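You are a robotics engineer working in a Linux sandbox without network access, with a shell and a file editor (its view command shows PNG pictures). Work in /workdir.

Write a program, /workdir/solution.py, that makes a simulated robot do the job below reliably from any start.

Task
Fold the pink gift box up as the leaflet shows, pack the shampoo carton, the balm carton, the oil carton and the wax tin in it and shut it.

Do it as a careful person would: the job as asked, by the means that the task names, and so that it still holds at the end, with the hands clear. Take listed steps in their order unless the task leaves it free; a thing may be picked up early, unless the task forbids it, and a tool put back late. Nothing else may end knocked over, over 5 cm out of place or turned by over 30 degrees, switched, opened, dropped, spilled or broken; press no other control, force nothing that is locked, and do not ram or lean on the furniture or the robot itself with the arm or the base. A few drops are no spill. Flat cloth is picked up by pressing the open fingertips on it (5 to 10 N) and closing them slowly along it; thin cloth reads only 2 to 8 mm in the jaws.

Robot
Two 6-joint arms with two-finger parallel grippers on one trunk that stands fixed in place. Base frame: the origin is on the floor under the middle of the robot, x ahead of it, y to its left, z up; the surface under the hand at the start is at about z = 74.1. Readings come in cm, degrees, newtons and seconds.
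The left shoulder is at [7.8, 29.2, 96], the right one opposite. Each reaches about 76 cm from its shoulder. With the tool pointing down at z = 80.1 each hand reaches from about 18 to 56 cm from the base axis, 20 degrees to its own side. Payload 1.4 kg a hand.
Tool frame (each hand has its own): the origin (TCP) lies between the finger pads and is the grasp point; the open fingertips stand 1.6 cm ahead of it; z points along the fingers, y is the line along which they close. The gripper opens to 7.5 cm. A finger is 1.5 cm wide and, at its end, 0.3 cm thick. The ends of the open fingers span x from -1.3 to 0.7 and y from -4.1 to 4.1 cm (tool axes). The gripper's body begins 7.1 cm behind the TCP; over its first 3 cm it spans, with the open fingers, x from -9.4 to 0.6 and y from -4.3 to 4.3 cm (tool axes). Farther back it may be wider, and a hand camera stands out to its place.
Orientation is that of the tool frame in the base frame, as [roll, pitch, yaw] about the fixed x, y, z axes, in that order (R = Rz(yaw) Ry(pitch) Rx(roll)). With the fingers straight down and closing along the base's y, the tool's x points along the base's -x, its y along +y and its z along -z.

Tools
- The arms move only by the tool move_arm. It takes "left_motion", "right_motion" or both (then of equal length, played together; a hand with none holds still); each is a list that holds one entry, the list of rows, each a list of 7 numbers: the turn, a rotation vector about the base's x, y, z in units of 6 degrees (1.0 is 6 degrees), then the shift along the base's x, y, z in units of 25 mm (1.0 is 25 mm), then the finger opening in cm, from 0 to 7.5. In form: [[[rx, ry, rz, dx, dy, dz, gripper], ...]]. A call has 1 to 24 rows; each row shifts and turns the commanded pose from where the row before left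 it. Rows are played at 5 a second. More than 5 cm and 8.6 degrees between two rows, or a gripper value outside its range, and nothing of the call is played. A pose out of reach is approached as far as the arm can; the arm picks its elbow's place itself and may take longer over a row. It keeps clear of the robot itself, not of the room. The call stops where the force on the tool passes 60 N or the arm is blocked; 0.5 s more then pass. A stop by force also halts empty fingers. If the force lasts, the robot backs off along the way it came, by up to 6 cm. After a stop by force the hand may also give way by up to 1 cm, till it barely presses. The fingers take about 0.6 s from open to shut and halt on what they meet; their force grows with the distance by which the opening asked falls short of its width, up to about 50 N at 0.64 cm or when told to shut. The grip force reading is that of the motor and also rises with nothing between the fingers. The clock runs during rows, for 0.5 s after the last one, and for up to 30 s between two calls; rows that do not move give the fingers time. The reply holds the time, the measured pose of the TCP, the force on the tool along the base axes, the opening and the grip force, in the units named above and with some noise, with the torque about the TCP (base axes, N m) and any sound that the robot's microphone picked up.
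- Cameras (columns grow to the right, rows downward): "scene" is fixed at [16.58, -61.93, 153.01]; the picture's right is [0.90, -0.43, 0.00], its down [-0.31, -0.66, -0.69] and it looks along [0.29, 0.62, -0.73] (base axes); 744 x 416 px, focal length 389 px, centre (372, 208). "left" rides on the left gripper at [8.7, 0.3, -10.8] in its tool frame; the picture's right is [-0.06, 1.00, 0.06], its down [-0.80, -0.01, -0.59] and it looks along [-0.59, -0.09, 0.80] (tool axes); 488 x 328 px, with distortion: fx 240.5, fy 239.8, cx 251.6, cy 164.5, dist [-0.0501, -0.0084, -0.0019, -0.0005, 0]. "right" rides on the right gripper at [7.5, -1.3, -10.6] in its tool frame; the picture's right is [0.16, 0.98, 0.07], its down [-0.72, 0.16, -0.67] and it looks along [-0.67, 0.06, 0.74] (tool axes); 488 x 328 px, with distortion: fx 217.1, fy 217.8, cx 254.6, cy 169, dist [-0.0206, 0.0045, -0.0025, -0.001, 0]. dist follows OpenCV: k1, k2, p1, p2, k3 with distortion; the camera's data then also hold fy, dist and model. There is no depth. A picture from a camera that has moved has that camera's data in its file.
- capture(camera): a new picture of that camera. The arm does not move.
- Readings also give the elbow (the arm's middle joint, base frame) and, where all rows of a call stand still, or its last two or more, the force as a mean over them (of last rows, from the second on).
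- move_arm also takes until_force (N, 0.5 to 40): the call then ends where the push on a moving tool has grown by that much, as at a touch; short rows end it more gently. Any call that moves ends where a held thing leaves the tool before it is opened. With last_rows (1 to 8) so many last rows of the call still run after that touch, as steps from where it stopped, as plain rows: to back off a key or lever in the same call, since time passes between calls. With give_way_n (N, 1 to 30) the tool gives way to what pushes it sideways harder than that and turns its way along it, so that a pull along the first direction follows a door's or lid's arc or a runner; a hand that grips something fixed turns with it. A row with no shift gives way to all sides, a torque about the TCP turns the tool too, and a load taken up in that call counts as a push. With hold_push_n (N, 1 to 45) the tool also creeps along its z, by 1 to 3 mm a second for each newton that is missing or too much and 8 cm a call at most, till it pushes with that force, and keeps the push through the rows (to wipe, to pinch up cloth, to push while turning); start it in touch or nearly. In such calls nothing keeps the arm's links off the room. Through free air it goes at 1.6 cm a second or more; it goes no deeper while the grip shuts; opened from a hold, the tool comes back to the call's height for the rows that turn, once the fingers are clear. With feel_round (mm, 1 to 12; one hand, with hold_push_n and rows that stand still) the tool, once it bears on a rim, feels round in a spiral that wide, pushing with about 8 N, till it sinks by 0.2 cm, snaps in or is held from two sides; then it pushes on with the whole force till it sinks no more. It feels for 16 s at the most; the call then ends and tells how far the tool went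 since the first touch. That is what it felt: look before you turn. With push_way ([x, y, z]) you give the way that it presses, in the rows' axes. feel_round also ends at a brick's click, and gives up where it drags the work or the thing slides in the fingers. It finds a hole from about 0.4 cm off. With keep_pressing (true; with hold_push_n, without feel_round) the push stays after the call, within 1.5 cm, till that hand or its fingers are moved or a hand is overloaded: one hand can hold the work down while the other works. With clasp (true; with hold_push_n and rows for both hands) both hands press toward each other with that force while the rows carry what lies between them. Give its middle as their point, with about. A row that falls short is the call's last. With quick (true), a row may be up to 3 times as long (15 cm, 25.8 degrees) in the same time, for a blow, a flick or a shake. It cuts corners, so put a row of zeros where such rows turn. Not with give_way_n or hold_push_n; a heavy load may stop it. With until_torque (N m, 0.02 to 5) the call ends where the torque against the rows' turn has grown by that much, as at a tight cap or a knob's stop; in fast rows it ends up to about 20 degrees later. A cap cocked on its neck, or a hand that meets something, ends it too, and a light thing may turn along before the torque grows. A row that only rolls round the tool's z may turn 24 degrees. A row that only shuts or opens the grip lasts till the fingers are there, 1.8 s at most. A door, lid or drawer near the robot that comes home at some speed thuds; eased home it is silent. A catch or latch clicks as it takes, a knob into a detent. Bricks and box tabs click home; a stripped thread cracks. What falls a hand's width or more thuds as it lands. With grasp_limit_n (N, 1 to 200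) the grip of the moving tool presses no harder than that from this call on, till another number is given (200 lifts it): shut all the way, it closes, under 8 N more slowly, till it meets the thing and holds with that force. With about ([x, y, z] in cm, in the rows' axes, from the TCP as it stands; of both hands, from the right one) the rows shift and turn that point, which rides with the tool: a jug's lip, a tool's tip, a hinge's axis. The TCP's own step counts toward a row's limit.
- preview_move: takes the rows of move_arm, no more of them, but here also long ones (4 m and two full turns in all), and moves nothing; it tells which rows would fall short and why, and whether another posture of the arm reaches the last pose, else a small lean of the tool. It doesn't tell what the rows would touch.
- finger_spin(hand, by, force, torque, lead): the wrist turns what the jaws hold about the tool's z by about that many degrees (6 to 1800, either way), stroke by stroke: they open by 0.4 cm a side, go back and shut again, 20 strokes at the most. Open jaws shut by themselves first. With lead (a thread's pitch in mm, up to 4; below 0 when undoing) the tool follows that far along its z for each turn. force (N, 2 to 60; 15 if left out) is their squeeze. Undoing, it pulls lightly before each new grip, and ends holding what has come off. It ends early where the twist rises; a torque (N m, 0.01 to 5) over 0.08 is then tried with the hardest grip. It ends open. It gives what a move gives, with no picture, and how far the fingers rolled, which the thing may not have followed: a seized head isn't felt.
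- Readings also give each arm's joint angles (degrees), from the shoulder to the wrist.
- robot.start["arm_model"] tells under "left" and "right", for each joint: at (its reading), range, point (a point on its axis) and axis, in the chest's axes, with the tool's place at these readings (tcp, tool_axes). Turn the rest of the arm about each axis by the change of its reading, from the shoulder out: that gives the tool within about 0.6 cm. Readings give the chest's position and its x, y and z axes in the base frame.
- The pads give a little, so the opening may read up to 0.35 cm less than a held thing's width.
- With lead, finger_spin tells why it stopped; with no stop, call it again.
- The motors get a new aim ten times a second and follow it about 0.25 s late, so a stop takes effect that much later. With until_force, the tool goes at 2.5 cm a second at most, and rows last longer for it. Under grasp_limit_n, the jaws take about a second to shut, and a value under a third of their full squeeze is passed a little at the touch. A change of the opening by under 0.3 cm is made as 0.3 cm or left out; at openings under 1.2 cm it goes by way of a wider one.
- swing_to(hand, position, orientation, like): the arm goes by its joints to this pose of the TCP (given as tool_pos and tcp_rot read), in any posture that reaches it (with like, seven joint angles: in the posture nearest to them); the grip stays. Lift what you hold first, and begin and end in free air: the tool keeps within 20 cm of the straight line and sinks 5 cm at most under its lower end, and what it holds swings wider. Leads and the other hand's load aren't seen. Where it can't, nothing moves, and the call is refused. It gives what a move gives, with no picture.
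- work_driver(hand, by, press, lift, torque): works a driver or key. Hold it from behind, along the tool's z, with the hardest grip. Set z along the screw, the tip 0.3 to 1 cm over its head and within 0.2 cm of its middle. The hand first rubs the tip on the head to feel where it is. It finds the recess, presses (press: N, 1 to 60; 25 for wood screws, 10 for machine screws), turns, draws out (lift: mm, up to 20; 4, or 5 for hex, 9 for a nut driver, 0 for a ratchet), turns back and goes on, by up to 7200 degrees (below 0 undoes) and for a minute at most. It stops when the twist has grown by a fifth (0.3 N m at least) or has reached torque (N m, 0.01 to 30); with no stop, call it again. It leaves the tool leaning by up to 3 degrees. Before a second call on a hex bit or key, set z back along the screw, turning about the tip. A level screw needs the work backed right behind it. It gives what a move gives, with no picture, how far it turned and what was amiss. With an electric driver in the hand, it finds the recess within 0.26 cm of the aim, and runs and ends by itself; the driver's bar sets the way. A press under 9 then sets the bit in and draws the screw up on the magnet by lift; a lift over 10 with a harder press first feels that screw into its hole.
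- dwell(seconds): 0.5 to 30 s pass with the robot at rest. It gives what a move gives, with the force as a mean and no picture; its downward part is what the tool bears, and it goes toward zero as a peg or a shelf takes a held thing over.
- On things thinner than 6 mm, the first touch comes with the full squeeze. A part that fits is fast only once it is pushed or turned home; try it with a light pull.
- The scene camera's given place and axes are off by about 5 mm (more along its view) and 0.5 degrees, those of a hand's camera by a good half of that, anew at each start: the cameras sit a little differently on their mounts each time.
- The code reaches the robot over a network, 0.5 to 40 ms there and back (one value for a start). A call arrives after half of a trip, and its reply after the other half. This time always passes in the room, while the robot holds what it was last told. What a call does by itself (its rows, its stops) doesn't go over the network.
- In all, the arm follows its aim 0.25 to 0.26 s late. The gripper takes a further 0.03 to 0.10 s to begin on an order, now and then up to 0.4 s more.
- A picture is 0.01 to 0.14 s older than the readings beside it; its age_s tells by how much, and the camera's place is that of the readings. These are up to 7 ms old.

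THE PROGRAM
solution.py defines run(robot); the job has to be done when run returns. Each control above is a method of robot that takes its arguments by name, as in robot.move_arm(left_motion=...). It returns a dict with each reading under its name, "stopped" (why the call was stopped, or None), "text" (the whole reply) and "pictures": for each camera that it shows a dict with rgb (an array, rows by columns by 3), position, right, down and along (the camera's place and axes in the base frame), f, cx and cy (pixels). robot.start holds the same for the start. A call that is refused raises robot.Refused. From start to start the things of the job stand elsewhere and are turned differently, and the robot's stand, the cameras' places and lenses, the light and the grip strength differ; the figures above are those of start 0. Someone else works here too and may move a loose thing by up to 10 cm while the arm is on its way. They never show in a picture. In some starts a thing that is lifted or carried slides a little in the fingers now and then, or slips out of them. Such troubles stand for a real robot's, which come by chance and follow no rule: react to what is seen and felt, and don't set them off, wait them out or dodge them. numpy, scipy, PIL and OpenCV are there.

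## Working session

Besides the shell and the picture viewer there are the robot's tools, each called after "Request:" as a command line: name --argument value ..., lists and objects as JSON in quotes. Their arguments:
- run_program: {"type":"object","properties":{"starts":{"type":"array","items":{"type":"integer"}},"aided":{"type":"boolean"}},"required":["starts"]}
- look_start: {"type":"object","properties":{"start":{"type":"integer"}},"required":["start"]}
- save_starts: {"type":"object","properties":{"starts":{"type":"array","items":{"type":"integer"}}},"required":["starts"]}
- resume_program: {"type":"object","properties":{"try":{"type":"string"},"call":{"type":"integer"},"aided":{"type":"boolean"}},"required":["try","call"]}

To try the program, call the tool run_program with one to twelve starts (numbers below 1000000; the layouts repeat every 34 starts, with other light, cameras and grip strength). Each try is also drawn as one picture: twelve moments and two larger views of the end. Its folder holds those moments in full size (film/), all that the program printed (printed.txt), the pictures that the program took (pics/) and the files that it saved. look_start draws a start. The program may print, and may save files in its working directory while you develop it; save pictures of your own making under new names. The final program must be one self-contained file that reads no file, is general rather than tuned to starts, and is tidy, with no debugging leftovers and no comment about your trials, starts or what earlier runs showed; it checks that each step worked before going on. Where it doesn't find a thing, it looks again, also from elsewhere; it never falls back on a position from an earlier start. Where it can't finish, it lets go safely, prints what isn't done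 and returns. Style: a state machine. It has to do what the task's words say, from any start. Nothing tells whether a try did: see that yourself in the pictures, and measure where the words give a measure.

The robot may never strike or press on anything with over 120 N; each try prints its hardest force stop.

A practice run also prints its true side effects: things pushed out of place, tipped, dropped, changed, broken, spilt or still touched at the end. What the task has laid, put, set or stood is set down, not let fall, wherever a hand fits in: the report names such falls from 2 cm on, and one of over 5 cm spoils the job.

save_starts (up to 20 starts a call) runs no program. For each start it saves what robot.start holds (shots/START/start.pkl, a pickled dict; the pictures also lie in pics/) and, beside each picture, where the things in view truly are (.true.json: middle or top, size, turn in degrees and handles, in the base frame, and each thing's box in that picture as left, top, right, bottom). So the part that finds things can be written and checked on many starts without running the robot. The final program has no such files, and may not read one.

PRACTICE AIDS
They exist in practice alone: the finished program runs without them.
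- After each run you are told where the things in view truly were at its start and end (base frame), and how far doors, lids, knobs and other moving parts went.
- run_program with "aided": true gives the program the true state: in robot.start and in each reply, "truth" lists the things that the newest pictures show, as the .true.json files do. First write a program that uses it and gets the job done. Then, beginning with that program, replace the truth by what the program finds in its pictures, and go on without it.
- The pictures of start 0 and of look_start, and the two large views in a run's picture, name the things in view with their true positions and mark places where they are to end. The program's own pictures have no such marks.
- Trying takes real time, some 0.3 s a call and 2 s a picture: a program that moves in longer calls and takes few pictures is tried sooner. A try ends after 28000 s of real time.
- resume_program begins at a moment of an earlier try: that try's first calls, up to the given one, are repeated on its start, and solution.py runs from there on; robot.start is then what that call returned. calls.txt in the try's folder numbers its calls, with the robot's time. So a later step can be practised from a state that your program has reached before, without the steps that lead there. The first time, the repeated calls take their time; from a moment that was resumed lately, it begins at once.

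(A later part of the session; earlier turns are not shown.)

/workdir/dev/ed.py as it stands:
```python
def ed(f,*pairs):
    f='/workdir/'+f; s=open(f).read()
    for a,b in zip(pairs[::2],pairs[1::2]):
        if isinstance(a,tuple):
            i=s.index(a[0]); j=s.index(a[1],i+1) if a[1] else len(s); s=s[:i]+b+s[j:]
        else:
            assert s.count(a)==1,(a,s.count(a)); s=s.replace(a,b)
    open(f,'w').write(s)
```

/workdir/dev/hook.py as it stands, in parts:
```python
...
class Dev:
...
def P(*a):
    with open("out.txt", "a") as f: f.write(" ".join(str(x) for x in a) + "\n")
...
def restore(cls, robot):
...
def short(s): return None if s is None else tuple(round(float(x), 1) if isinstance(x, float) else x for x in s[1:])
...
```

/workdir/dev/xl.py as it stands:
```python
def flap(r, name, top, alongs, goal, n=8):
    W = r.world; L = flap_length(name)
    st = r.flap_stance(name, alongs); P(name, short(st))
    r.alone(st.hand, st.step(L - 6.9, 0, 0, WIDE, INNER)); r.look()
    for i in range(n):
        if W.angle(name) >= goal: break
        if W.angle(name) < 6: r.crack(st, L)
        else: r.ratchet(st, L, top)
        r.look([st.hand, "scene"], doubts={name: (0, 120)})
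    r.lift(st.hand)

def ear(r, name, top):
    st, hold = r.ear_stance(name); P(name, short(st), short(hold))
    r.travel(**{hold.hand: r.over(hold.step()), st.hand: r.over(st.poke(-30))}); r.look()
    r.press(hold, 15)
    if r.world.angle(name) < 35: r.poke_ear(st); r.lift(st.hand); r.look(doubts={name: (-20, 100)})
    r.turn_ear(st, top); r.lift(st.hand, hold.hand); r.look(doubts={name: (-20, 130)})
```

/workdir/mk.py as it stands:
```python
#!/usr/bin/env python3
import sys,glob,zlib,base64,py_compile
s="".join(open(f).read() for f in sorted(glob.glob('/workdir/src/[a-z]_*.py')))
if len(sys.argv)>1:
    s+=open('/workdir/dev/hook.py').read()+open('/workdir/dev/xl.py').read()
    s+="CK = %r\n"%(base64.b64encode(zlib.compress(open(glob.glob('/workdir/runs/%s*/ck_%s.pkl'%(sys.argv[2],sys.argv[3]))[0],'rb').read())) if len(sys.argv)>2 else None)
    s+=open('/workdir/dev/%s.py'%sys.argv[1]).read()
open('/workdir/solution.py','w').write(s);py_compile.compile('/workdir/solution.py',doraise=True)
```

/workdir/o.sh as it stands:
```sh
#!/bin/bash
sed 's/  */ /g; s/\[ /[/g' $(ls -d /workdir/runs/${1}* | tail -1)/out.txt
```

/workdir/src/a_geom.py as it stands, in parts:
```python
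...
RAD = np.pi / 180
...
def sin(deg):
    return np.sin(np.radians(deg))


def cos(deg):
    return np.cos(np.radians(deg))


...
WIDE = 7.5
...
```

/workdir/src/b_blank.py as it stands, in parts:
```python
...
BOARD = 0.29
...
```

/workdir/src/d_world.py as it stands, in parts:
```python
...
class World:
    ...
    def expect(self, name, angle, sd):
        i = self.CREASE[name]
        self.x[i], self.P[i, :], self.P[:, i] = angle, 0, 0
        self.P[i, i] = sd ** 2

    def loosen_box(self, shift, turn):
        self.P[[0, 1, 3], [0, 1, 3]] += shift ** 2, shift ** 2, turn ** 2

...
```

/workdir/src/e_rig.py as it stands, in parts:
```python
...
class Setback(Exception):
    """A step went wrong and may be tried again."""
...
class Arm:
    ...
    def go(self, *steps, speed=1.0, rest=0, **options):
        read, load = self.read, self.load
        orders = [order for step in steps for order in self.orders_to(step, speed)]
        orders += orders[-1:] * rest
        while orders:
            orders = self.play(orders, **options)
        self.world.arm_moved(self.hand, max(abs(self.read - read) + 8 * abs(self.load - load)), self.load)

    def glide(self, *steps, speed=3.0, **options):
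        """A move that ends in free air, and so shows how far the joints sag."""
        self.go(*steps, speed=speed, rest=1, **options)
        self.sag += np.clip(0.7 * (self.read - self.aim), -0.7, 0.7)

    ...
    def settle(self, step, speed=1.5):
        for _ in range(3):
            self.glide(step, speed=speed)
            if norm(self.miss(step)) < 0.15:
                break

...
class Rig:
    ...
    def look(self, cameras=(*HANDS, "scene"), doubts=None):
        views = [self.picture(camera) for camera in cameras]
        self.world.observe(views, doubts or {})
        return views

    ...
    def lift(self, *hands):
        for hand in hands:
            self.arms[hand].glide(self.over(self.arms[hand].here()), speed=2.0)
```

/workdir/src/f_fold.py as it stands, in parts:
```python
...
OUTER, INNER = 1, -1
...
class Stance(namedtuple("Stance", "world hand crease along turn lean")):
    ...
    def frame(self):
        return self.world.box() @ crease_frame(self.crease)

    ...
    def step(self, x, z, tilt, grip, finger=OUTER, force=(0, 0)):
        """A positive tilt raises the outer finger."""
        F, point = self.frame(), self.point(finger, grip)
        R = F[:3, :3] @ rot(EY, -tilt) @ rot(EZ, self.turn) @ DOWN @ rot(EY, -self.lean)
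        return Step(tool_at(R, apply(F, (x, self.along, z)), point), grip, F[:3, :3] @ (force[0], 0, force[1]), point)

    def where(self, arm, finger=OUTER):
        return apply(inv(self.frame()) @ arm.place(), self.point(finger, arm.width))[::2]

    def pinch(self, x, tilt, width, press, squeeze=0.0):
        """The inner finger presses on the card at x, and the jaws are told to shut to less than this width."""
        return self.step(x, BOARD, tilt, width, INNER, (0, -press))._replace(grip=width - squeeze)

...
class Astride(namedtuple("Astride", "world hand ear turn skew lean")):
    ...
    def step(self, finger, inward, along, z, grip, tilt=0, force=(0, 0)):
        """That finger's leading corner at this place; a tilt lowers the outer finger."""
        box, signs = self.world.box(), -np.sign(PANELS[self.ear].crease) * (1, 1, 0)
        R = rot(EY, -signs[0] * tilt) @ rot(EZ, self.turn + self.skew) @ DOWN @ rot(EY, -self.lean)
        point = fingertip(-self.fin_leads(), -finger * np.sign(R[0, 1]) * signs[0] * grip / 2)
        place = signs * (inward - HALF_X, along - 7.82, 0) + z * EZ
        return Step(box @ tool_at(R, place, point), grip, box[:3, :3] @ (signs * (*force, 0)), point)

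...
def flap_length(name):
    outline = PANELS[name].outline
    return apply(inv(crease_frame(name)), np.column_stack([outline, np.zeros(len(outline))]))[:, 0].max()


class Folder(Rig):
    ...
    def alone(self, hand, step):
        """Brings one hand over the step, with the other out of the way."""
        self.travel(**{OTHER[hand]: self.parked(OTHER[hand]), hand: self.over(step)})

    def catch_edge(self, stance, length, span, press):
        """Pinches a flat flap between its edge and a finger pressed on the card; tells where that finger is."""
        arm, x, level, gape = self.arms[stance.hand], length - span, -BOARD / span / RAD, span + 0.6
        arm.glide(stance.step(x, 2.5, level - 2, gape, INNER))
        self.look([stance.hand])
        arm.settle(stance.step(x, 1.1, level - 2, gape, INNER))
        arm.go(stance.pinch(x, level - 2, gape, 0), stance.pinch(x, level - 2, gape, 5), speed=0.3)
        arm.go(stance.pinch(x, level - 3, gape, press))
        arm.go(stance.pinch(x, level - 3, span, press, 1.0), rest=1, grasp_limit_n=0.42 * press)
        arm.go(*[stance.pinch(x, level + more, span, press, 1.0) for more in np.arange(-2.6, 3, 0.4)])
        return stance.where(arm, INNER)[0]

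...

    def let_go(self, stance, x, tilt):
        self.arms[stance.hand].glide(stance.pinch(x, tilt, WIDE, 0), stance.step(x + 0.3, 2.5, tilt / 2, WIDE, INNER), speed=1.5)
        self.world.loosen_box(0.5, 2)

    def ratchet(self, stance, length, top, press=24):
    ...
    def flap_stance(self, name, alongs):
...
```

```bash
cd /workdir && cat > dev/x1.py <<'E'
def crack2(r, stance, length, press, lim1, lim2, X, split):
    arm, span = r.arms[stance.hand], 6.9
    x, level, gape = length - span, -BOARD / span / RAD, span + 0.6
    def pin(tilt, width, sq, X=0):
        return stance.step(x, BOARD, tilt, width, INNER, (-X, -press))._replace(grip=width - sq)
    arm.glide(stance.step(x, 2.5, level - 2, gape, INNER))
    r.look([stance.hand])
    arm.settle(stance.step(x, 1.1, level - 2, gape, INNER))
    arm.go(stance.pinch(x, level - 2, gape, 0), stance.pinch(x, level - 2, gape, 5), speed=0.3)
    Dev.verbose = 2
    arm.go(stance.pinch(x, level - 3, gape, press))
    arm.go(pin(level - 3, span, 1.2, X), pin(level - 3, span, 1.2, X), *[pin(level + more, span, 1.2, X) for more in np.arange(-2.6, 1.5, 0.5)], grasp_limit_n=lim1)
    w = arm.width
    if split:
        for t in (3, 6, 9, 14, 24): arm.go(pin(t, w - t / 60, 1.2, X), grasp_limit_n=lim2)
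    else:
        arm.go(*[pin(t, w - t / 60, 1.2, X) for t in (1, 3, 6, 9, 13, 18, 24)], grasp_limit_n=lim2)
    Dev.verbose = 1
    arm.go(stance.pinch(x, 24, w + 0.6, press), grasp_limit_n=200)
    r.let_go(stance, x, 24)
def main(robot):
    r = restore(Folder, robot); Dev.verbose = 1; W = r.world; Dev.keep = False
    for n in ("front ear-", "front ear+", "back ear+"): W.expect(n, Dev.ang[n], 1)
    W.loosen_box(1.5, 3); r.look()
    for name in ("wing-", "wing+", "flap"):
        L = flap_length(name)
        st = r.flap_stance(name, (0, 2, -2)); P(name, short(st))
        r.alone(st.hand, st.step(L - 6.9, 0, 0, WIDE, INNER))
        for args in ((28, 9, 11, 0, 0), (28, 9, 12, 5, 0), (36, 11, 16, 6, 0), (36, 11, 16, 6, 1)):
            P(args); crack2(r, st, L, *args)
            if Dev.ang[name] > 4: break
        W.expect(name, Dev.ang[name], 1)
        r.lift(st.hand)
E
./mk.py x1 037 locked
```

```text
(no output)
```

Request:
resume_program --try "037_start14" --call 525 --aided true

```text
start 14: the program ran to its end; ended at 824 s after 85 calls; force stops 0; side effects: care box lid is still touched; picture: runs/038_start14/film.png
truly, at the start (base frame, cm): pink gift box middle [39.6, -3.4, 74.2], turned -9.0 degrees; shampoo carton middle [37.3, -35.5, 75.2], turned -90.0 degrees; pink gift box inside top [39.6, -3.3, 74.4], turned -9.0 degrees; balm carton middle [54.0, 34.3, 75.1], turned 18.0 degrees; oil carton middle [52.1, -31.5, 75.1], turned -6.0 degrees; wax tin middle [44.3, 46.0, 75.2], turned -179.0 degrees; pink gift box left lid wing middle [32.6, 18.8, 74.2], turned to 0.0 degrees (shut 90.0, open 0.0); pink gift box lid middle [42.9, 16.8, 74.2], turned to 0.0 degrees (shut 90.0, open 0.0); pink gift box left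 back ear middle [29.9, 8.8, 74.2], turned to 0.0 degrees (shut 90.0, open 0.0); pink gift box lid flap middle [44.4, 26.3, 74.2], turned to 0.0 degrees (shut 90.0, open 0.0); pink gift box back wall middle [41.3, 7.0, 74.2], turned to -0.0 degrees (shut 90.0, open 0.0); pink gift box left front ear middle [26.5, -12.2, 74.2], turned to -0.0 degrees (shut 90.0, open 0.0); pink gift box wall top middle [37.5, -16.5, 74.2], turned to -0.0 degrees (shut 90.0, open 0.0); pink gift box right lid wing middle [53.3, 15.5, 74.2], turned to 0.0 degrees (shut 90.0, open 0.0); pink gift box front wall middle [37.9, -13.8, 74.2], turned to -0.0 degrees (shut 90.0, open 0.0); pink gift box inner wall middle [37.0, -19.1, 74.2], turned to 0.0 degrees (shut 90.0, open 0.0)
truly, at the end (base frame, cm): pink gift box middle [35.6, -3.0, 74.2], turned -11.0 degrees; shampoo carton middle [37.3, -35.5, 75.2], turned -90.0 degrees; pink gift box inside top [35.7, -2.8, 74.4], turned -11.0 degrees; balm carton middle [54.0, 34.3, 75.1], turned 18.0 degrees; oil carton middle [52.1, -31.5, 75.1], turned -6.0 degrees; wax tin middle [44.3, 46.0, 75.2], turned -179.0 degrees; pink gift box right lid wing middle [50.0, 15.4, 74.2], turned to 0.2 degrees (shut 90.0, open 0.0); pink gift box lid middle [39.6, 17.2, 74.2], turned to 0.0 degrees (shut 90.0, open 0.0); pink gift box lid flap middle [41.5, 26.5, 74.2], turned to 0.2 degrees (shut 90.0, open 0.0); pink gift box right back ear middle [43.5, 3.3, 76.6], turned to 92.7 degrees (shut 90.0, open 0.0); pink gift box back wall middle [37.7, 7.4, 74.2], turned to -0.0 degrees (shut 90.0, open 0.0); pink gift box left lid wing middle [29.4, 19.5, 74.3], turned to 0.5 degrees (shut 90.0, open 0.0); pink gift box left back ear middle [30.7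, 5.9, 76.6], turned to 92.3 degrees (shut 90.0, open 0.0); pink gift box right side middle [44.6, -4.8, 76.6], turned to 89.2 degrees (shut 90.0, open 0.0); pink gift box wall top middle [34.1, -10.7, 79.0], turned to 78.8 degrees (shut 90.0, open 0.0); pink gift box left side middle [26.6, -1.2, 76.6], turned to 88.7 degrees (shut 90.0, open 0.0)
truly, parts that move: pink gift box left lid wing turns from 90 (shut) to 0 (open) degrees: 0 at the start, 0 to 8.8 on the way, 0.5 at the end; pink gift box lid turns from 90 (shut) to 0 (open) degrees: 0 at the start, 0 to 0 on the way, 0 at the end; pink gift box left back ear turns from 90 (shut) to 0 (open) degrees: 0 at the start, 0 to 92.4 on the way, 92.3 at the end; pink gift box lid flap turns from 90 (shut) to 0 (open) degrees: 0 at the start, 0 to 0.2 on the way, 0.2 at the end; pink gift box back wall turns from 90 (shut) to 0 (open) degrees: -0 at the start, -0 to -0 on the way, -0 at the end; pink gift box left front ear turns from 90 (shut) to 0 (open) degrees: -0 at the start, -0 to 89.6 on the way, 89.6 at the end; pink gift box wall top turns from 90 (shut) to 0 (open) degrees: -0 at the start, -0 to 80 on the way, 78.8 at the end; pink gift box right lid wing turns from 90 (shut) to 0 (open) degrees: 0 at the start, 0 to 0.2 on the way, 0.2 at the end
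```

```bash
cd /workdir && ./o.sh | cut -c1-120 | grep -v look
```

```text
wing- ('left', 'wing-', -2, -90, -12)
(28, 9, 11, 0, 0)
 l [-5.7 24.2 0.3] m [-0.1 0.4 0.1] F [-7 1 -25] g7.4/0 
 l [-6.4 24.2 -0.1] m [-0.8 0.4 -0.4] F [0 0 -25] g6.0/5 w-=3
 l [-6. 24.3 0.2] m [-0.4 0.5 -0. ] F [2 -2 -26] g4.5/0 w-=0
(28, 9, 12, 5, 0)
 l [-6. 24. 0.2] m [-0.4 0.2 -0.1] F [-7 1 -26] g7.4/0 
 l [-6.4 24.1 0.2] m [-0.8 0.3 -0.1] F [6 1 -29] g6.0/11 w-=5
 l [-6.6 24.1 0.2] m [-1. 0.3 -0.1] F [7 -1 -28] g4.5/0 w-=1
(36, 11, 16, 6, 0)
 l [-6. 24.2 0.1] m [-0.4 0.4 -0.2] F [-12 -1 -33] g7.4/0 
 l [-6.2 24.2 -0. ] m [-0.6 0.4 -0.3] F [8 1 -37] g6.5/8 w-=5
 l [-5.9 24.2 0.2] m [-0.3 0.4 -0. ] F [6 0 -35] g4.7/0 w-=0
(36, 11, 16, 6, 1)
 l [-5.8 24.2 0.2] m [-0.2 0.4 -0.1] F [-10 2 -33] g7.4/0 
 l [-6.2 24.2 -0. ] m [-0.6 0.4 -0.3] F [6 0 -36] g6.3/12 w-=4 box=35.6,-3.0,-11,t0
 l [-6.6 24.2 0. ] m [-1. 0.4 -0.3] F [8 -2 -37] g6.2/14 w-=9
 l [-6.1 24.2 0. ] m [-0.5 0.4 -0.3] F [7 0 -35] g5.2/0 w-=0
 l [-6. 24.2 -0.1] m [-0.4 0.4 -0.4] F [6 0 -33] g4.8/0 
 l [-6. 24.2 -0.1] m [-0.4 0.4 -0.3] F [8 -1 -34] g4.7/0 
 l [-6.1 24.2 0.2] m [-0.5 0.4 -0.1] F [9 -1 -36] g4.7/0 
wing+ ('left', 'wing+', 0, -90, 4)
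(28, 9, 11, 0, 0)
 l [5.8 21.9 0.9] m [0.2 0.1 0.6] F [11 0 -30] g7.3/0 
 l [6.5 21.7 0.6] m [0.9 -0.1 0.3] F [-1 0 -28] g5.9/0 
 l [6.6 21.8 0.3] m [1. -0. -0.] F [-4 -1 -22] g4.1/0 
(28, 9, 12, 5, 0)
 l [5.9 21.7 1. ] m [0.3 -0.1 0.7] F [9 1 -29] g7.4/0 
 l [6.7 21.7 0.6] m [1.1 -0.1 0.3] F [-5 -1 -28] g5.8/0 
 l [6.7 21.7 -0. ] m [1.1 -0.1 -0.3] F [-10 0 -23] g4.2/0 
(36, 11, 16, 6, 0)
 l [5.5 21.7 0.7] m [-0.1 -0.1 0.5] F [13 0 -38] g7.3/0 
 l [6.5 21.7 0.2] m [0.9 -0.1 -0.1] F [-6 0 -34] g5.6/0 
 >> stops so far: 1
 >> stopped in row 14 (left hand): the arm was blocked (hand on something outside); the commanded pose is now the measur
 l [7.4 21.8 0.2] m [1.8 0. -0.1] F [2 0 -1] g4.0/0 
Traceback (most recent call last):
 File "solution.py", line 1233, in run
 try: main(Spy(robot))
 ~~~~^^^^^^^^^^^^
 File "solution.py", line 1297, in main
 P(args); crack2(r, st, L, *args)
 ~~~~~~^^^^^^^^^^^^^^^^^
 File "solution.py", line 1284, in crack2
 arm.go(*[pin(t, w - t / 60, 1.2, X) for t in (1, 3, 6, 9, 13, 18, 24)], grasp_limit_n=lim2)
 ~~~~~~^^^^^^^^^^^^^^^^^^^^^^^^^^^^^^^^^^^^^^^^^^^^^^^^^^^^^^^^^^^^^^^^^^^^^^^^^^^^^^^^^^^^^
 File "solution.py", line 1188, in go
 try: _go(self, *steps, **kw)
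 ~~~^^^^^^^^^^^^^^^^^^^^
 File "solution.py", line 686, in go
 orders = self.play(orders, **options)
 File "solution.py", line 678, in play
 raise Setback(f"the {self.hand} arm was stopped")
<run_path>.Setback: the left arm was stopped

END call 610 t=824 be-=92 fe-=90 rim=79 front=90 inner=100 s-=89 be+=93 s+=89 fe+=89 box=35.6,-3.0,-11,t0
```

```bash
cd /workdir && python3 - <<'E'
exec(open('dev/ed.py').read())
ed('src/f_fold.py', ('    def catch_edge(','    def let_go('), '''    def find_edge(self, stance, length):
        """Slides the outer fingertip along the table till it has pushed a flat flap's edge a little."""
        arm = self.arms[stance.hand]
        arm.glide(stance.step(length + 0.6, 2.5, -7, WIDE))
        self.look([stance.hand])
        arm.settle(stance.step(length + 0.6, 0.8, -7, WIDE))
        arm.go(stance.step(length + 0.6, 0, -7, WIDE, force=(0, -9)), speed=0.4)
        table = stance.where(arm)[1]
        for push in (2, 3, 4.5, 6, 8):
            arm.go(stance.step(length - 0.4, table, -7, WIDE, force=(-push, -2.5)), speed=0.4)
            if stance.where(arm)[0] < length - 0.15:
                break
        self.world.x[:2] += (stance.where(arm)[0] - length) * stance.frame()[:2, 0]

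    def crack(self, stance, length, top=26, press=28):
        """Lifts a flat flap by its edge till its crease gives. The inner finger slides, which keeps the pinch tight."""
        arm = self.arms[stance.hand]

        def pinched(tilt, more=0.0):
            width = np.interp(tilt, (-6, 12, top), (WIDE, 5.9, 5.6))
            x = np.sqrt(length ** 2 - (width * sin(max(tilt + 2, 0))) ** 2) - width * cos(tilt)
            return stance.step(x, BOARD, tilt, width + more, INNER, (-0.2 * press, -press))

        self.find_edge(stance, length)
        arm.go(stance.step(length, 0, -6, WIDE, force=(-3, -press)))
        arm.go(*[pinched(tilt) for tilt in (*np.arange(-5, 12, 1.0), *np.arange(12, top + 1, 3.5))])
        arm.go(pinched(top, 1.0))
        self.let_go(stance, stance.where(arm, INNER)[0], top)

''')
E
cat > dev/x1.py <<'E'
def main(robot):
    r = restore(Folder, robot); Dev.verbose = 1; W = r.world; Dev.keep = False
    for n in ("front ear-", "front ear+", "back ear+"): W.expect(n, Dev.ang[n], 1)
    W.loosen_box(1.5, 3); r.look()
    for name in ("wing-", "wing+", "flap"):
        L = flap_length(name)
        st = r.flap_stance(name, (0, 2, -2)); P(name, short(st))
        r.alone(st.hand, st.step(L - 6.9, 0, 0, WIDE, INNER))
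        for press in (20, 28):
            Dev.verbose = 2; P(press); r.crack(st, L, press=press); Dev.verbose = 1
            if Dev.ang[name] > 4: break
        W.expect(name, Dev.ang[name], 1)
        r.lift(st.hand)
E
./mk.py x1 037 locked
```

```text
(no output)
```

Request:
resume_program --try "037_start14" --call 525 --aided true

```text
start 14: the program ran to its end; ended at 794 s after 64 calls; force stops 0; side effects: none; picture: runs/039_start14/film.png
truly, at the start (base frame, cm): pink gift box middle [39.6, -3.4, 74.2], turned -9.0 degrees; shampoo carton middle [37.3, -35.5, 75.2], turned -90.0 degrees; pink gift box inside top [39.6, -3.3, 74.4], turned -9.0 degrees; balm carton middle [54.0, 34.3, 75.1], turned 18.0 degrees; oil carton middle [52.1, -31.5, 75.1], turned -6.0 degrees; wax tin middle [44.3, 46.0, 75.2], turned -179.0 degrees; pink gift box left lid wing middle [32.6, 18.8, 74.2], turned to 0.0 degrees (shut 90.0, open 0.0); pink gift box lid middle [42.9, 16.8, 74.2], turned to 0.0 degrees (shut 90.0, open 0.0); pink gift box left back ear middle [29.9, 8.8, 74.2], turned to 0.0 degrees (shut 90.0, open 0.0); pink gift box lid flap middle [44.4, 26.3, 74.2], turned to 0.0 degrees (shut 90.0, open 0.0); pink gift box back wall middle [41.3, 7.0, 74.2], turned to -0.0 degrees (shut 90.0, open 0.0); pink gift box left front ear middle [26.5, -12.2, 74.2], turned to -0.0 degrees (shut 90.0, open 0.0); pink gift box wall top middle [37.5, -16.5, 74.2], turned to -0.0 degrees (shut 90.0, open 0.0); pink gift box right lid wing middle [53.3, 15.5, 74.2], turned to 0.0 degrees (shut 90.0, open 0.0); pink gift box front wall middle [37.9, -13.8, 74.2], turned to -0.0 degrees (shut 90.0, open 0.0); pink gift box inner wall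 middle [37.0, -19.1, 74.2], turned to 0.0 degrees (shut 90.0, open 0.0)
truly, at the end (base frame, cm): pink gift box middle [36.2, -3.7, 74.2], turned -31.0 degrees; shampoo carton middle [37.3, -35.5, 75.2], turned -90.0 degrees; pink gift box inside top [36.3, -3.6, 74.4], turned -31.0 degrees; balm carton middle [54.0, 34.3, 75.1], turned 18.0 degrees; oil carton middle [52.1, -31.5, 75.1], turned -6.0 degrees; wax tin middle [44.3, 46.0, 75.2], turned -179.0 degrees; pink gift box left side middle [28.3, 1.0, 76.6], turned to 88.7 degrees (shut 90.0, open 0.0); pink gift box wall top middle [32.2, -10.5, 79.0], turned to 78.7 degrees (shut 90.0, open 0.0); pink gift box left back ear middle [34.5, 6.3, 76.6], turned to 92.2 degrees (shut 90.0, open 0.0); pink gift box inner wall middle [32.4, -10.2, 76.8], turned to 100.3 degrees (shut 90.0, open 0.0); pink gift box front wall middle [32.1, -10.8, 76.6], turned to 89.5 degrees (shut 90.0, open 0.0); pink gift box right back ear middle [45.8, -0.4, 76.6], turned to 92.5 degrees (shut 90.0, open 0.0); pink gift box right side middle [44.1, -8.4, 76.6], turned to 89.2 degrees (shut 90.0, open 0.0); pink gift box back wall middle [41.6, 5.3, 74.2], turned to 0.0 degrees (shut 90.0, open 0.0); pink gift box lid middle [46.7, 13.9, 74.2], turned to -0.0 degrees (shut 90.0, open 0.0); pink gift box left lid wing middle [37.8, 19.6, 74.2], turned to 0.1 degrees (shut 90.0, open 0.0)
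truly, parts that move: pink gift box left lid wing turns from 90 (shut) to 0 (open) degrees: 0 at the start, -0.1 to 0.1 on the way, 0.1 at the end; pink gift box lid turns from 90 (shut) to 0 (open) degrees: 0 at the start, 0 to 0 on the way, -0 at the end; pink gift box left back ear turns from 90 (shut) to 0 (open) degrees: 0 at the start, 0 to 92.3 on the way, 92.2 at the end; pink gift box lid flap turns from 90 (shut) to 0 (open) degrees: 0 at the start, 0 to 0.2 on the way, 0.1 at the end; pink gift box back wall turns from 90 (shut) to 0 (open) degrees: -0 at the start, -0 to -0 on the way, 0 at the end; pink gift box left front ear turns from 90 (shut) to 0 (open) degrees: -0 at the start, -0 to 89.6 on the way, 89.6 at the end; pink gift box wall top turns from 90 (shut) to 0 (open) degrees: -0 at the start, -0 to 78.8 on the way, 78.7 at the end; pink gift box right lid wing turns from 90 (shut) to 0 (open) degrees: 0 at the start, 0 to 0.2 on the way, 0.2 at the end
```

```bash
cd /workdir && ./o.sh | cut -c1-120 | grep -v look
```

```text
wing- ('left', 'wing-', -2, -90, -12)
20
 l [-13.1 23.7 2.3] m [0. -0.1 -0.2] F [-1 1 -1] g7.5/0 
 l [-13.2 23.8 0.7] m [-0.1 0. -0.1] F [-1 0 -1] g7.5/0 
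 l [-13.2 23.8 0.7] m [-0.1 0. -0.1] F [0 1 -1] g7.5/0 
 l [-13.2 23.8 0.7] m [-0.1 -0. -0.1] F [0 0 0] g7.5/0 
 l [-13.2 24.5 -0.1] m [-0.1 0.7 -0.1] F [2 -1 -12] g7.5/0 
 l [-10.5 24.4 0.2] m [1.6 0.6 0.3] F [1 0 -1] g7.5/0 
 l [-12.3 24.5 0.2] m [0.2 0.7 0.2] F [5 0 -21] g7.5/0 box=36.2,-3.2,-13,t0
 l [-5.3 24.8 0.4] m [1.2 1. 0.1] F [6 -1 -20] g5.6/0 
 l [-5.1 24.9 0.4] m [1.3 1.1 0.1] F [2 -1 -19] g6.5/0 
 l [-5. 23.8 2.9] m [0.4 0. 0.4] F [-1 0 1] g7.5/0 
28
 l [-13. 23.7 2.5] m [0.1 -0.1 0. ] F [-1 0 0] g7.5/0 
 l [-13.3 23.6 0.7] m [-0.2 -0.2 -0.1] F [1 1 0] g7.5/0 
 l [-13.3 23.7 0.8] m [-0.2 -0.1 -0. ] F [1 0 0] g7.5/0 
 l [-13. 23.8 0.8] m [0.1 0. 0. ] F [2 1 -1] g7.5/0 
 l [-13.4 24.3 -0. ] m [-0.3 0.5 -0. ] F [0 -3 -14] g7.5/0 
 l [-12.6 24.2 -0.1] m [-0.5 0.4 -0.1] F [3 0 -1] g7.5/1 
 l [-9.7 24.5 -0. ] m [2.4 0.7 0. ] F [1 0 -2] g7.5/0 box=37.0,-3.5,-19,t0
 l [-6.9 26.5 0.1] m [5.6 2.7 0.1] F [1 0 -23] g7.4/0 box=38.2,-3.9,-28,t0
 l [-0.6 26.8 0.5] m [5.8 3. 0.2] F [7 -3 -29] g5.6/0 
 l [-0.5 26.8 0.5] m [5.9 3. 0.2] F [4 -3 -28] g6.5/0 
 l [-0.9 23.8 2.5] m [-0. -0. 0.] F [-1 0 0] g7.4/0 
 r [-2.1 -0.9 0.5] m [1.2 1.3 0.2] F [-2 -2 -8] g6.0/0 box=36.8,-4.5,-30,t0
 l [-1.8 0.6 0.6] m [1.5 -0.9 0.3] F [-3 0 0] g6.1/0 box=36.5,-4.3,-30,t0
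 l [-0.3 0.2 1. ] m [3.1 -1.5 0.7] F [-1 3 -9] g6.1/0 box=36.3,-3.9,-30,t0
Traceback (most recent call last):
 File "solution.py", line 1238, in run
 try: main(Spy(robot))
 ~~~~^^^^^^^^^^^^
 File "solution.py", line 1279, in main
 st = r.flap_stance(name, (0, 2, -2)); P(name, short(st))
 File "solution.py", line 1097, in flap_stance
 return self.arrange(plan)[0]
 ~~~~~~~~~~~~^^^^^^
 File "solution.py", line 1004, in arrange
 raise Setback("the hands have no room for the next step")
<run_path>.Setback: the hands have no room for the next step

END call 589 t=793 be-=92 fe-=90 rim=79 front=90 inner=100 s-=89 be+=92 s+=89 fe+=89 box=36.2,-3.7,-31,t0
```

```bash
cd /workdir && python3 - <<'E'
exec(open('dev/ed.py').read())
ed('src/f_fold.py', ('    def find_edge(','    def let_go('), '''    def catch_edge(self, stance, length, press):
        """Pinches a flat flap between its edge and a finger pressed on the card; tells at which tilt."""
        arm, x, tilt = self.arms[stance.hand], length - 7.0, -3.4
        for _ in range(3):
            arm.glide(stance.step(x, 2.5, tilt, WIDE, INNER))
            self.look([stance.hand])
            arm.settle(stance.step(x, 1.0, tilt, WIDE, INNER))
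            arm.go(stance.pinch(x, tilt, WIDE, 0), stance.pinch(x, tilt, WIDE, 5), speed=0.3)
            arm.go(stance.pinch(x, tilt, WIDE, press))
            planted = stance.where(arm, INNER)[0]
            arm.go(stance.pinch(x, tilt, 7.0, press, 1.1), rest=3, grasp_limit_n=0.3 * press)
            if arm.width > 6.3:
                return tilt
            dragged = stance.where(arm, INNER)[0] > planted + 0.5
            self.let_go(stance, x, tilt)
            tilt += 1.3 if dragged else -1.3
        raise Setback("the fingers miss the card's edge")

    def crack(self, stance, length, slide=1.1, top=26, press=28):
        """Lifts a flat flap by its edge till its crease gives. The inner finger slides, which keeps the pinch tight."""
        arm, level = self.arms[stance.hand], self.catch_edge(stance, length, press)
        caught = arm.width

        def pinched(tilt, more=0.0):
            width = caught - np.interp(tilt, (level, 12, top), (0.1, slide, slide + 0.3))
            x = np.sqrt(length ** 2 - (width * sin(max(tilt + 2, 0))) ** 2) - width * cos(tilt)
            return stance.step(x, BOARD, tilt, width + more, INNER, (-0.2 * press, -press))

        arm.go(*[pinched(tilt) for tilt in (*np.arange(level, 12, 1.2), *np.linspace(13, top, 4))], grasp_limit_n=press)
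        arm.go(pinched(top, 1.0))
        self.let_go(stance, stance.where(arm, INNER)[0], top)

''', "WIDE, INNER), speed=1.5)\n        self.world.loosen", "WIDE, INNER),\n                                     speed=1.5, grasp_limit_n=200)\n        self.world.loosen")
E
./mk.py x1 037 locked
```

```text
(no output)
```

Request:
resume_program --try "037_start14" --call 525 --aided true

```text
start 14: the program ran to its end; ended at 811 s after 71 calls; force stops 0; side effects: none; picture: runs/040_start14/film.png
truly, at the start (base frame, cm): pink gift box middle [39.6, -3.4, 74.2], turned -9.0 degrees; shampoo carton middle [37.3, -35.5, 75.2], turned -90.0 degrees; pink gift box inside top [39.6, -3.3, 74.4], turned -9.0 degrees; balm carton middle [54.0, 34.3, 75.1], turned 18.0 degrees; oil carton middle [52.1, -31.5, 75.1], turned -6.0 degrees; wax tin middle [44.3, 46.0, 75.2], turned -179.0 degrees; pink gift box left lid wing middle [32.6, 18.8, 74.2], turned to 0.0 degrees (shut 90.0, open 0.0); pink gift box lid middle [42.9, 16.8, 74.2], turned to 0.0 degrees (shut 90.0, open 0.0); pink gift box left back ear middle [29.9, 8.8, 74.2], turned to 0.0 degrees (shut 90.0, open 0.0); pink gift box lid flap middle [44.4, 26.3, 74.2], turned to 0.0 degrees (shut 90.0, open 0.0); pink gift box back wall middle [41.3, 7.0, 74.2], turned to -0.0 degrees (shut 90.0, open 0.0); pink gift box left front ear middle [26.5, -12.2, 74.2], turned to -0.0 degrees (shut 90.0, open 0.0); pink gift box wall top middle [37.5, -16.5, 74.2], turned to -0.0 degrees (shut 90.0, open 0.0); pink gift box right lid wing middle [53.3, 15.5, 74.2], turned to 0.0 degrees (shut 90.0, open 0.0); pink gift box front wall middle [37.9, -13.8, 74.2], turned to -0.0 degrees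 (shut 90.0, open 0.0); pink gift box inner wall middle [37.0, -19.1, 74.2], turned to 0.0 degrees (shut 90.0, open 0.0)
truly, at the end (base frame, cm): pink gift box middle [35.9, -3.1, 74.2], turned -12.0 degrees; shampoo carton middle [37.3, -35.5, 75.2], turned -90.0 degrees; pink gift box inside top [36.0, -2.9, 74.4], turned -12.0 degrees; balm carton middle [54.0, 34.3, 75.1], turned 18.0 degrees; oil carton middle [52.1, -31.5, 75.1], turned -6.0 degrees; wax tin middle [44.3, 46.0, 75.2], turned -179.0 degrees; pink gift box lid flap middle [42.3, 26.2, 74.8], turned to 18.2 degrees (shut 90.0, open 0.0); pink gift box lid middle [40.3, 17.0, 74.2], turned to 0.0 degrees (shut 90.0, open 0.0); pink gift box right lid wing middle [50.6, 15.0, 74.2], turned to 0.2 degrees (shut 90.0, open 0.0); pink gift box left lid wing middle [30.2, 19.5, 74.8], turned to 18.6 degrees (shut 90.0, open 0.0); pink gift box back wall middle [38.2, 7.2, 74.2], turned to -0.0 degrees (shut 90.0, open 0.0); pink gift box right back ear middle [44.0, 3.0, 76.6], turned to 92.6 degrees (shut 90.0, open 0.0); pink gift box left back ear middle [31.2, 5.8, 76.6], turned to 92.2 degrees (shut 90.0, open 0.0); pink gift box wall top middle [34.3, -10.8, 79.0], turned to 78.8 degrees (shut 90.0, open 0.0); pink gift box front wall middle [34.2, -11.1, 76.6], turned to 89.5 degrees (shut 90.0, open 0.0); pink gift box inner wall middle [34.4, -10.4, 76.8], turned to 100.2 degrees (shut 90.0, open 0.0)
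truly, parts that move: pink gift box left lid wing turns from 90 (shut) to 0 (open) degrees: 0 at the start, 0 to 46.4 on the way, 18.6 at the end; pink gift box lid turns from 90 (shut) to 0 (open) degrees: 0 at the start, 0 to 0 on the way, 0 at the end; pink gift box left back ear turns from 90 (shut) to 0 (open) degrees: 0 at the start, 0 to 92.3 on the way, 92.2 at the end; pink gift box lid flap turns from 90 (shut) to 0 (open) degrees: 0 at the start, 0 to 45.5 on the way, 18.2 at the end; pink gift box back wall turns from 90 (shut) to 0 (open) degrees: -0 at the start, -0.1 to -0 on the way, -0 at the end; pink gift box left front ear turns from 90 (shut) to 0 (open) degrees: -0 at the start, -0 to 89.6 on the way, 89.6 at the end; pink gift box wall top turns from 90 (shut) to 0 (open) degrees: -0 at the start, -0 to 78.8 on the way, 78.8 at the end; pink gift box right lid wing turns from 90 (shut) to 0 (open) degrees: 0 at the start, 0 to 0.2 on the way, 0.2 at the end
```

```bash
cd /workdir && ./o.sh | cut -c1-120 | grep -v "look\|g7.5/0 $"
```

```text
wing- ('left', 'wing-', -2, -90, -12)
20
 l [-5.8 24.3 0.2] m [-0.3 0.5 -0.1] F [0 -1 -21] g7.3/6 
 l [-6. 24.3 0.4] m [0. 0.5 0.1] F [6 -1 -20] g6.0/0 
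 l [-5.9 24.3 0.3] m [0.2 0.5 0.1] F [4 -1 -20] g6.8/0 
28
 l [-6.1 23.6 -0.1] m [-0.6 -0.2 -0.4] F [0 -1 -29] g6.7/7 
 l [-6.7 23.8 0.6] m [0.1 -0. 0.3] F [4 -2 -28] g5.7/17 w-=46
 l [-6.5 23.8 0.4] m [0.2 -0. 0.1] F [5 0 -28] g6.2/0 w-=19
wing+ ('left', 'wing+', 0, -90, 4)
20
 l [5.5 21.7 0.9] m [-0. -0.1 0.6] F [9 0 -23] g7.4/0 
 l [6. 21.8 0.6] m [0.5 -0. 0.3] F [3 -1 -19] g6.6/9 
 l [6.4 21.9 0.6] m [-0.6 0.1 0.3] F [-3 2 -23] g5.3/0 
 l [6.2 21.8 0.4] m [-0.8 -0. 0.1] F [-2 1 -23] g6.1/0 
28
 l [5.6 21.8 0.8] m [0.1 -0. 0.5] F [9 1 -30] g7.4/0 
 l [6. 21.7 0.7] m [0.5 -0.1 0.4] F [1 0 -28] g6.9/13 
 l [6. 21.8 0.3] m [-0.5 -0. -0. ] F [-7 1 -27] g5.4/0 
 l [6. 21.7 0.2] m [-0.5 -0.1 -0.1] F [-3 -1 -30] g6.4/0 
 l [6.3 21.8 2.6] m [-0.1 0. 0.1] F [0 1 0] g7.3/0 
flap ('left', 'flap', 0, -90, 4)
20
 l [0.1 24.7 2.7] m [0.1 -0.3 0.2] F [-1 0 1] g7.3/0 
 l [-0.2 24.7 0.9] m [-0.2 -0.3 -0.1] F [1 0 0] g7.3/0 
 l [-0.2 24.9 0.9] m [-0.2 -0.1 -0.1] F [1 0 0] g7.3/0 
 l [0. 24.9 0.9] m [0. -0.1 -0.1] F [0 -1 -1] g7.3/0 
 l [0.2 25.1 0.4] m [0.2 0.1 0.1] F [0 1 -5] g7.3/0 
 l [0.3 25.3 0.4] m [0.3 0.3 0.1] F [-1 1 -21] g7.3/9 
 l [0.2 25.1 0.6] m [0.2 -0.4 0.3] F [1 -4 -21] g6.0/0 
 l [0.2 25.1 0.5] m [0.2 -0.5 0.3] F [-1 -2 -21] g6.8/0 
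 l [0.1 25.5 2.5] m [0.1 0.1 0. ] F [-1 0 0] g7.3/0 
28
 l [0.3 25.1 2.7] m [0.3 0.1 0.2] F [1 0 0] g7.3/0 
 l [-0.1 25. 0.9] m [-0.1 -0. -0.1] F [1 0 1] g7.3/0 
 l [-0.1 24.9 0.9] m [-0.1 -0.1 -0.1] F [1 1 0] g7.3/0 
 l [0. 24.9 0.5] m [0. -0.1 0.2] F [2 1 -6] g7.3/0 
 l [-0. 25. 0.5] m [-0. 0. 0.2] F [0 4 -30] g7.3/0 
 l [-0.1 25.1 0.4] m [-0.1 0.1 0.1] F [1 2 -29] g7.0/11 
 l [0.1 25.7 0.7] m [0.1 -0.3 0.4] F [1 -6 -30] g5.8/11 flap=46
 l [0. 25.5 0.6] m [0. -0.4 0.3] F [-1 -3 -28] g6.5/0 flap=18
END call 596 t=811 w-=19 be-=92 flap=18 fe-=90 rim=79 front=90 inner=100 s-=89 be+=93 s+=89 fe+=89 box=35.9,-3.1,-12,t0
```

```bash
cd /workdir && python3 - <<'E'
exec(open('dev/ed.py').read())
ed('src/f_fold.py', ('    def catch_edge(','    def let_go('), '''    def straddle(self, stance, x, press):
        """Presses the inner finger on the card at x with the outer one just on the table; tells at which tilt."""
        arm = self.arms[stance.hand]
        arm.glide(stance.step(x, 2.5, -4.4, WIDE, INNER))
        self.look([stance.hand])
        arm.settle(stance.step(x, 1.1, -4.4, WIDE, INNER))
        arm.go(stance.pinch(x, -4.4, WIDE, 0), stance.pinch(x, -4.4, WIDE, 5), speed=0.3)
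        for tilt in np.arange(-4.4, 0, 0.7):
            arm.go(stance.pinch(x, tilt, WIDE, press))
            if arm.force @ stance.frame()[:3, 0] > -0.14 * press:
                break
        return tilt

    def crack(self, stance, length, top=26, press=28):
        """Lifts a flat flap by its edge till its crease gives. The inner finger slides, which keeps the pinch tight."""
        arm, level = self.arms[stance.hand], self.straddle(stance, length - 7.05, press)

        def pinched(tilt, more=0.0):
            width = np.interp(tilt, (level, 12, top), (6.6, 5.6, 5.4))
            x = np.sqrt(length ** 2 - (width * sin(max(tilt + 2, 0))) ** 2) - width * cos(tilt)
            return stance.step(x, BOARD, tilt, width + more, INNER, (-0.2 * press, -press))

        arm.go(stance.pinch(length - 7.05, level, 7.2, press, 0.6), rest=1)
        arm.go(*[pinched(tilt) for tilt in (*np.arange(level, 12, 1.2), *np.linspace(13, top, 4))])
        arm.go(pinched(top, 1.0))
        self.let_go(stance, stance.where(arm, INNER)[0], top)

''')
ed('dev/x1.py', "(20, 28)", "(22, 28)")
E
./mk.py x1 037 locked
```

```text
(no output)
```

Request:
resume_program --try "037_start14" --call 525 --aided true

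```text
start 14: the program ran to its end; ended at 789 s after 61 calls; force stops 0; side effects: none; picture: runs/041_start14/film.png
truly, at the start (base frame, cm): pink gift box middle [39.6, -3.4, 74.2], turned -9.0 degrees; shampoo carton middle [37.3, -35.5, 75.2], turned -90.0 degrees; pink gift box inside top [39.6, -3.3, 74.4], turned -9.0 degrees; balm carton middle [54.0, 34.3, 75.1], turned 18.0 degrees; oil carton middle [52.1, -31.5, 75.1], turned -6.0 degrees; wax tin middle [44.3, 46.0, 75.2], turned -179.0 degrees; pink gift box left lid wing middle [32.6, 18.8, 74.2], turned to 0.0 degrees (shut 90.0, open 0.0); pink gift box lid middle [42.9, 16.8, 74.2], turned to 0.0 degrees (shut 90.0, open 0.0); pink gift box left back ear middle [29.9, 8.8, 74.2], turned to 0.0 degrees (shut 90.0, open 0.0); pink gift box lid flap middle [44.4, 26.3, 74.2], turned to 0.0 degrees (shut 90.0, open 0.0); pink gift box back wall middle [41.3, 7.0, 74.2], turned to -0.0 degrees (shut 90.0, open 0.0); pink gift box left front ear middle [26.5, -12.2, 74.2], turned to -0.0 degrees (shut 90.0, open 0.0); pink gift box wall top middle [37.5, -16.5, 74.2], turned to -0.0 degrees (shut 90.0, open 0.0); pink gift box right lid wing middle [53.3, 15.5, 74.2], turned to 0.0 degrees (shut 90.0, open 0.0); pink gift box front wall middle [37.9, -13.8, 74.2], turned to -0.0 degrees (shut 90.0, open 0.0); pink gift box inner wall middle [37.0, -19.1, 74.2], turned to 0.0 degrees (shut 90.0, open 0.0)
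truly, at the end (base frame, cm): pink gift box middle [35.7, -3.2, 74.2], turned -12.0 degrees; shampoo carton middle [37.3, -35.5, 75.2], turned -90.0 degrees; pink gift box inside top [35.7, -3.0, 74.4], turned -12.0 degrees; balm carton middle [54.0, 34.3, 75.1], turned 18.0 degrees; oil carton middle [52.1, -31.5, 75.1], turned -6.0 degrees; wax tin middle [44.3, 46.0, 75.2], turned -179.0 degrees; pink gift box lid flap middle [41.9, 26.1, 74.8], turned to 17.0 degrees (shut 90.0, open 0.0); pink gift box lid middle [39.9, 16.9, 74.2], turned to 0.0 degrees (shut 90.0, open 0.0); pink gift box right lid wing middle [50.2, 15.0, 74.7], turned to 16.0 degrees (shut 90.0, open 0.0); pink gift box left lid wing middle [29.7, 19.4, 74.3], turned to 0.6 degrees (shut 90.0, open 0.0); pink gift box back wall middle [37.9, 7.1, 74.2], turned to -0.0 degrees (shut 90.0, open 0.0); pink gift box right back ear middle [43.7, 3.0, 76.6], turned to 92.5 degrees (shut 90.0, open 0.0); pink gift box left back ear middle [30.9, 5.7, 76.6], turned to 92.2 degrees (shut 90.0, open 0.0); pink gift box wall top middle [34.0, -10.9, 79.0], turned to 78.8 degrees (shut 90.0, open 0.0); pink gift box right front ear middle [40.2, -12.2, 76.6], turned to 89.6 degrees (shut 90.0, open 0.0); pink gift box front wall middle [34.0, -11.2, 76.6], turned to 89.5 degrees (shut 90.0, open 0.0)
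truly, parts that move: pink gift box left lid wing turns from 90 (shut) to 0 (open) degrees: 0 at the start, 0 to 1.1 on the way, 0.6 at the end; pink gift box lid turns from 90 (shut) to 0 (open) degrees: 0 at the start, 0 to 0 on the way, 0 at the end; pink gift box left back ear turns from 90 (shut) to 0 (open) degrees: 0 at the start, 0 to 92.3 on the way, 92.2 at the end; pink gift box lid flap turns from 90 (shut) to 0 (open) degrees: 0 at the start, 0 to 43 on the way, 17 at the end; pink gift box back wall turns from 90 (shut) to 0 (open) degrees: -0 at the start, -0.1 to -0 on the way, -0 at the end; pink gift box left front ear turns from 90 (shut) to 0 (open) degrees: -0 at the start, -0 to 89.6 on the way, 89.6 at the end; pink gift box wall top turns from 90 (shut) to 0 (open) degrees: -0 at the start, -0 to 78.8 on the way, 78.8 at the end; pink gift box right lid wing turns from 90 (shut) to 0 (open) degrees: 0 at the start, 0 to 42.1 on the way, 16 at the end
```

```bash
cd /workdir && ./o.sh | cut -c1-120 | grep -v "look\| -\?[0-2]\] g7../0 $"
```

```text
wing- ('left', 'wing-', -2, -90, -12)
22
 l [-5.2 24. 0.5] m [0.2 0.2 0.2] F [-1 -1 -6] g7.5/0 
 l [-5.5 24.4 0.3] m [-0.1 0.6 0.1] F [-6 1 -20] g7.4/0 
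 l [-5.5 24.3 0.2] m [-0.1 0.5 -0. ] F [-5 1 -17] g7.4/0 
 l [-5.5 24.2 0.2] m [-0.1 0.4 -0.1] F [-2 0 -19] g7.4/0 
 l [-5.5 24.2 0.2] m [-0.1 0.4 -0.1] F [-1 -1 -19] g6.9/21 
 l [-6.3 24.3 0.4] m [0.3 0.5 0.1] F [8 0 -24] g5.5/0 
 l [-6.1 24.3 0.4] m [0.6 0.5 0.1] F [3 -1 -23] g6.3/0 
28
 l [-5.3 23.7 0.5] m [0.1 -0.1 0.2] F [0 0 -8] g7.5/0 
 l [-5.8 24. 0.1] m [-0.4 0.2 -0.2] F [-7 1 -28] g7.4/0 
 l [-5.8 23.9 -0. ] m [-0.4 0.1 -0.3] F [-6 0 -26] g7.4/0 
 l [-5.8 24. -0.1] m [-0.4 0.2 -0.4] F [-1 2 -27] g7.4/0 
 l [-5.9 23.9 -0.1] m [-0.4 0.1 -0.4] F [-2 0 -25] g6.9/22 
 l [-6.3 24.1 0.5] m [0.3 0.3 0.2] F [8 -1 -29] g5.4/0 
 l [-6.1 24.2 0.4] m [0.5 0.4 0.2] F [5 0 -28] g6.2/0 
wing+ ('left', 'wing+', 0, -90, 4)
22
 l [5.6 21.8 0.7] m [0.2 0. 0.4] F [0 1 -6] g7.3/0 
 l [5.5 21.7 0.9] m [0. -0.1 0.6] F [8 0 -25] g7.4/0 
 l [5.5 21.9 0.8] m [0.1 0.1 0.6] F [6 0 -23] g7.4/0 
 l [5.5 21.8 0.8] m [0. 0. 0.5] F [5 0 -23] g7.4/0 
 l [5.5 21.8 0.7] m [0. -0. 0.4] F [4 0 -22] g7.4/0 
 l [5.5 21.7 0.7] m [0.1 -0.1 0.4] F [-3 1 -22] g7.5/0 
 l [5.5 21.8 0.7] m [0. 0. 0.4] F [-1 0 -23] g7.0/23 
 l [6.2 21.8 0.4] m [-0.4 -0. 0.2] F [-4 1 -24] g5.5/0 w+=42
 l [6. 21.9 0.2] m [-0.7 0.1 -0.1] F [-2 0 -23] g6.3/0 w+=16
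flap ('left', 'flap', 0, -90, 4)
22
 l [0.1 24.9 0.7] m [0.1 -0.1 0.4] F [-2 3 -5] g7.5/0 
 l [0.1 24.9 0.5] m [0.1 -0.1 0.2] F [-2 4 -23] g7.4/0 
 l [0.1 24.9 0.5] m [0.1 -0.1 0.2] F [0 1 -23] g7.4/0 
 l [0.1 24.9 0.5] m [0.1 -0.1 0.2] F [1 1 -21] g6.9/17 
 l [0.1 25.9 0.7] m [0.1 -0.3 0.4] F [2 -6 -24] g5.6/4 flap=43
 l [0.1 25.7 0.6] m [0.1 -0.5 0.3] F [0 -3 -23] g6.3/0 flap=17
END call 586 t=789 w-=1 be-=92 flap=17 fe-=90 rim=79 w+=16 front=90 inner=100 s-=89 be+=92 s+=89 fe+=90 box=35.7,-3.2,-1
```

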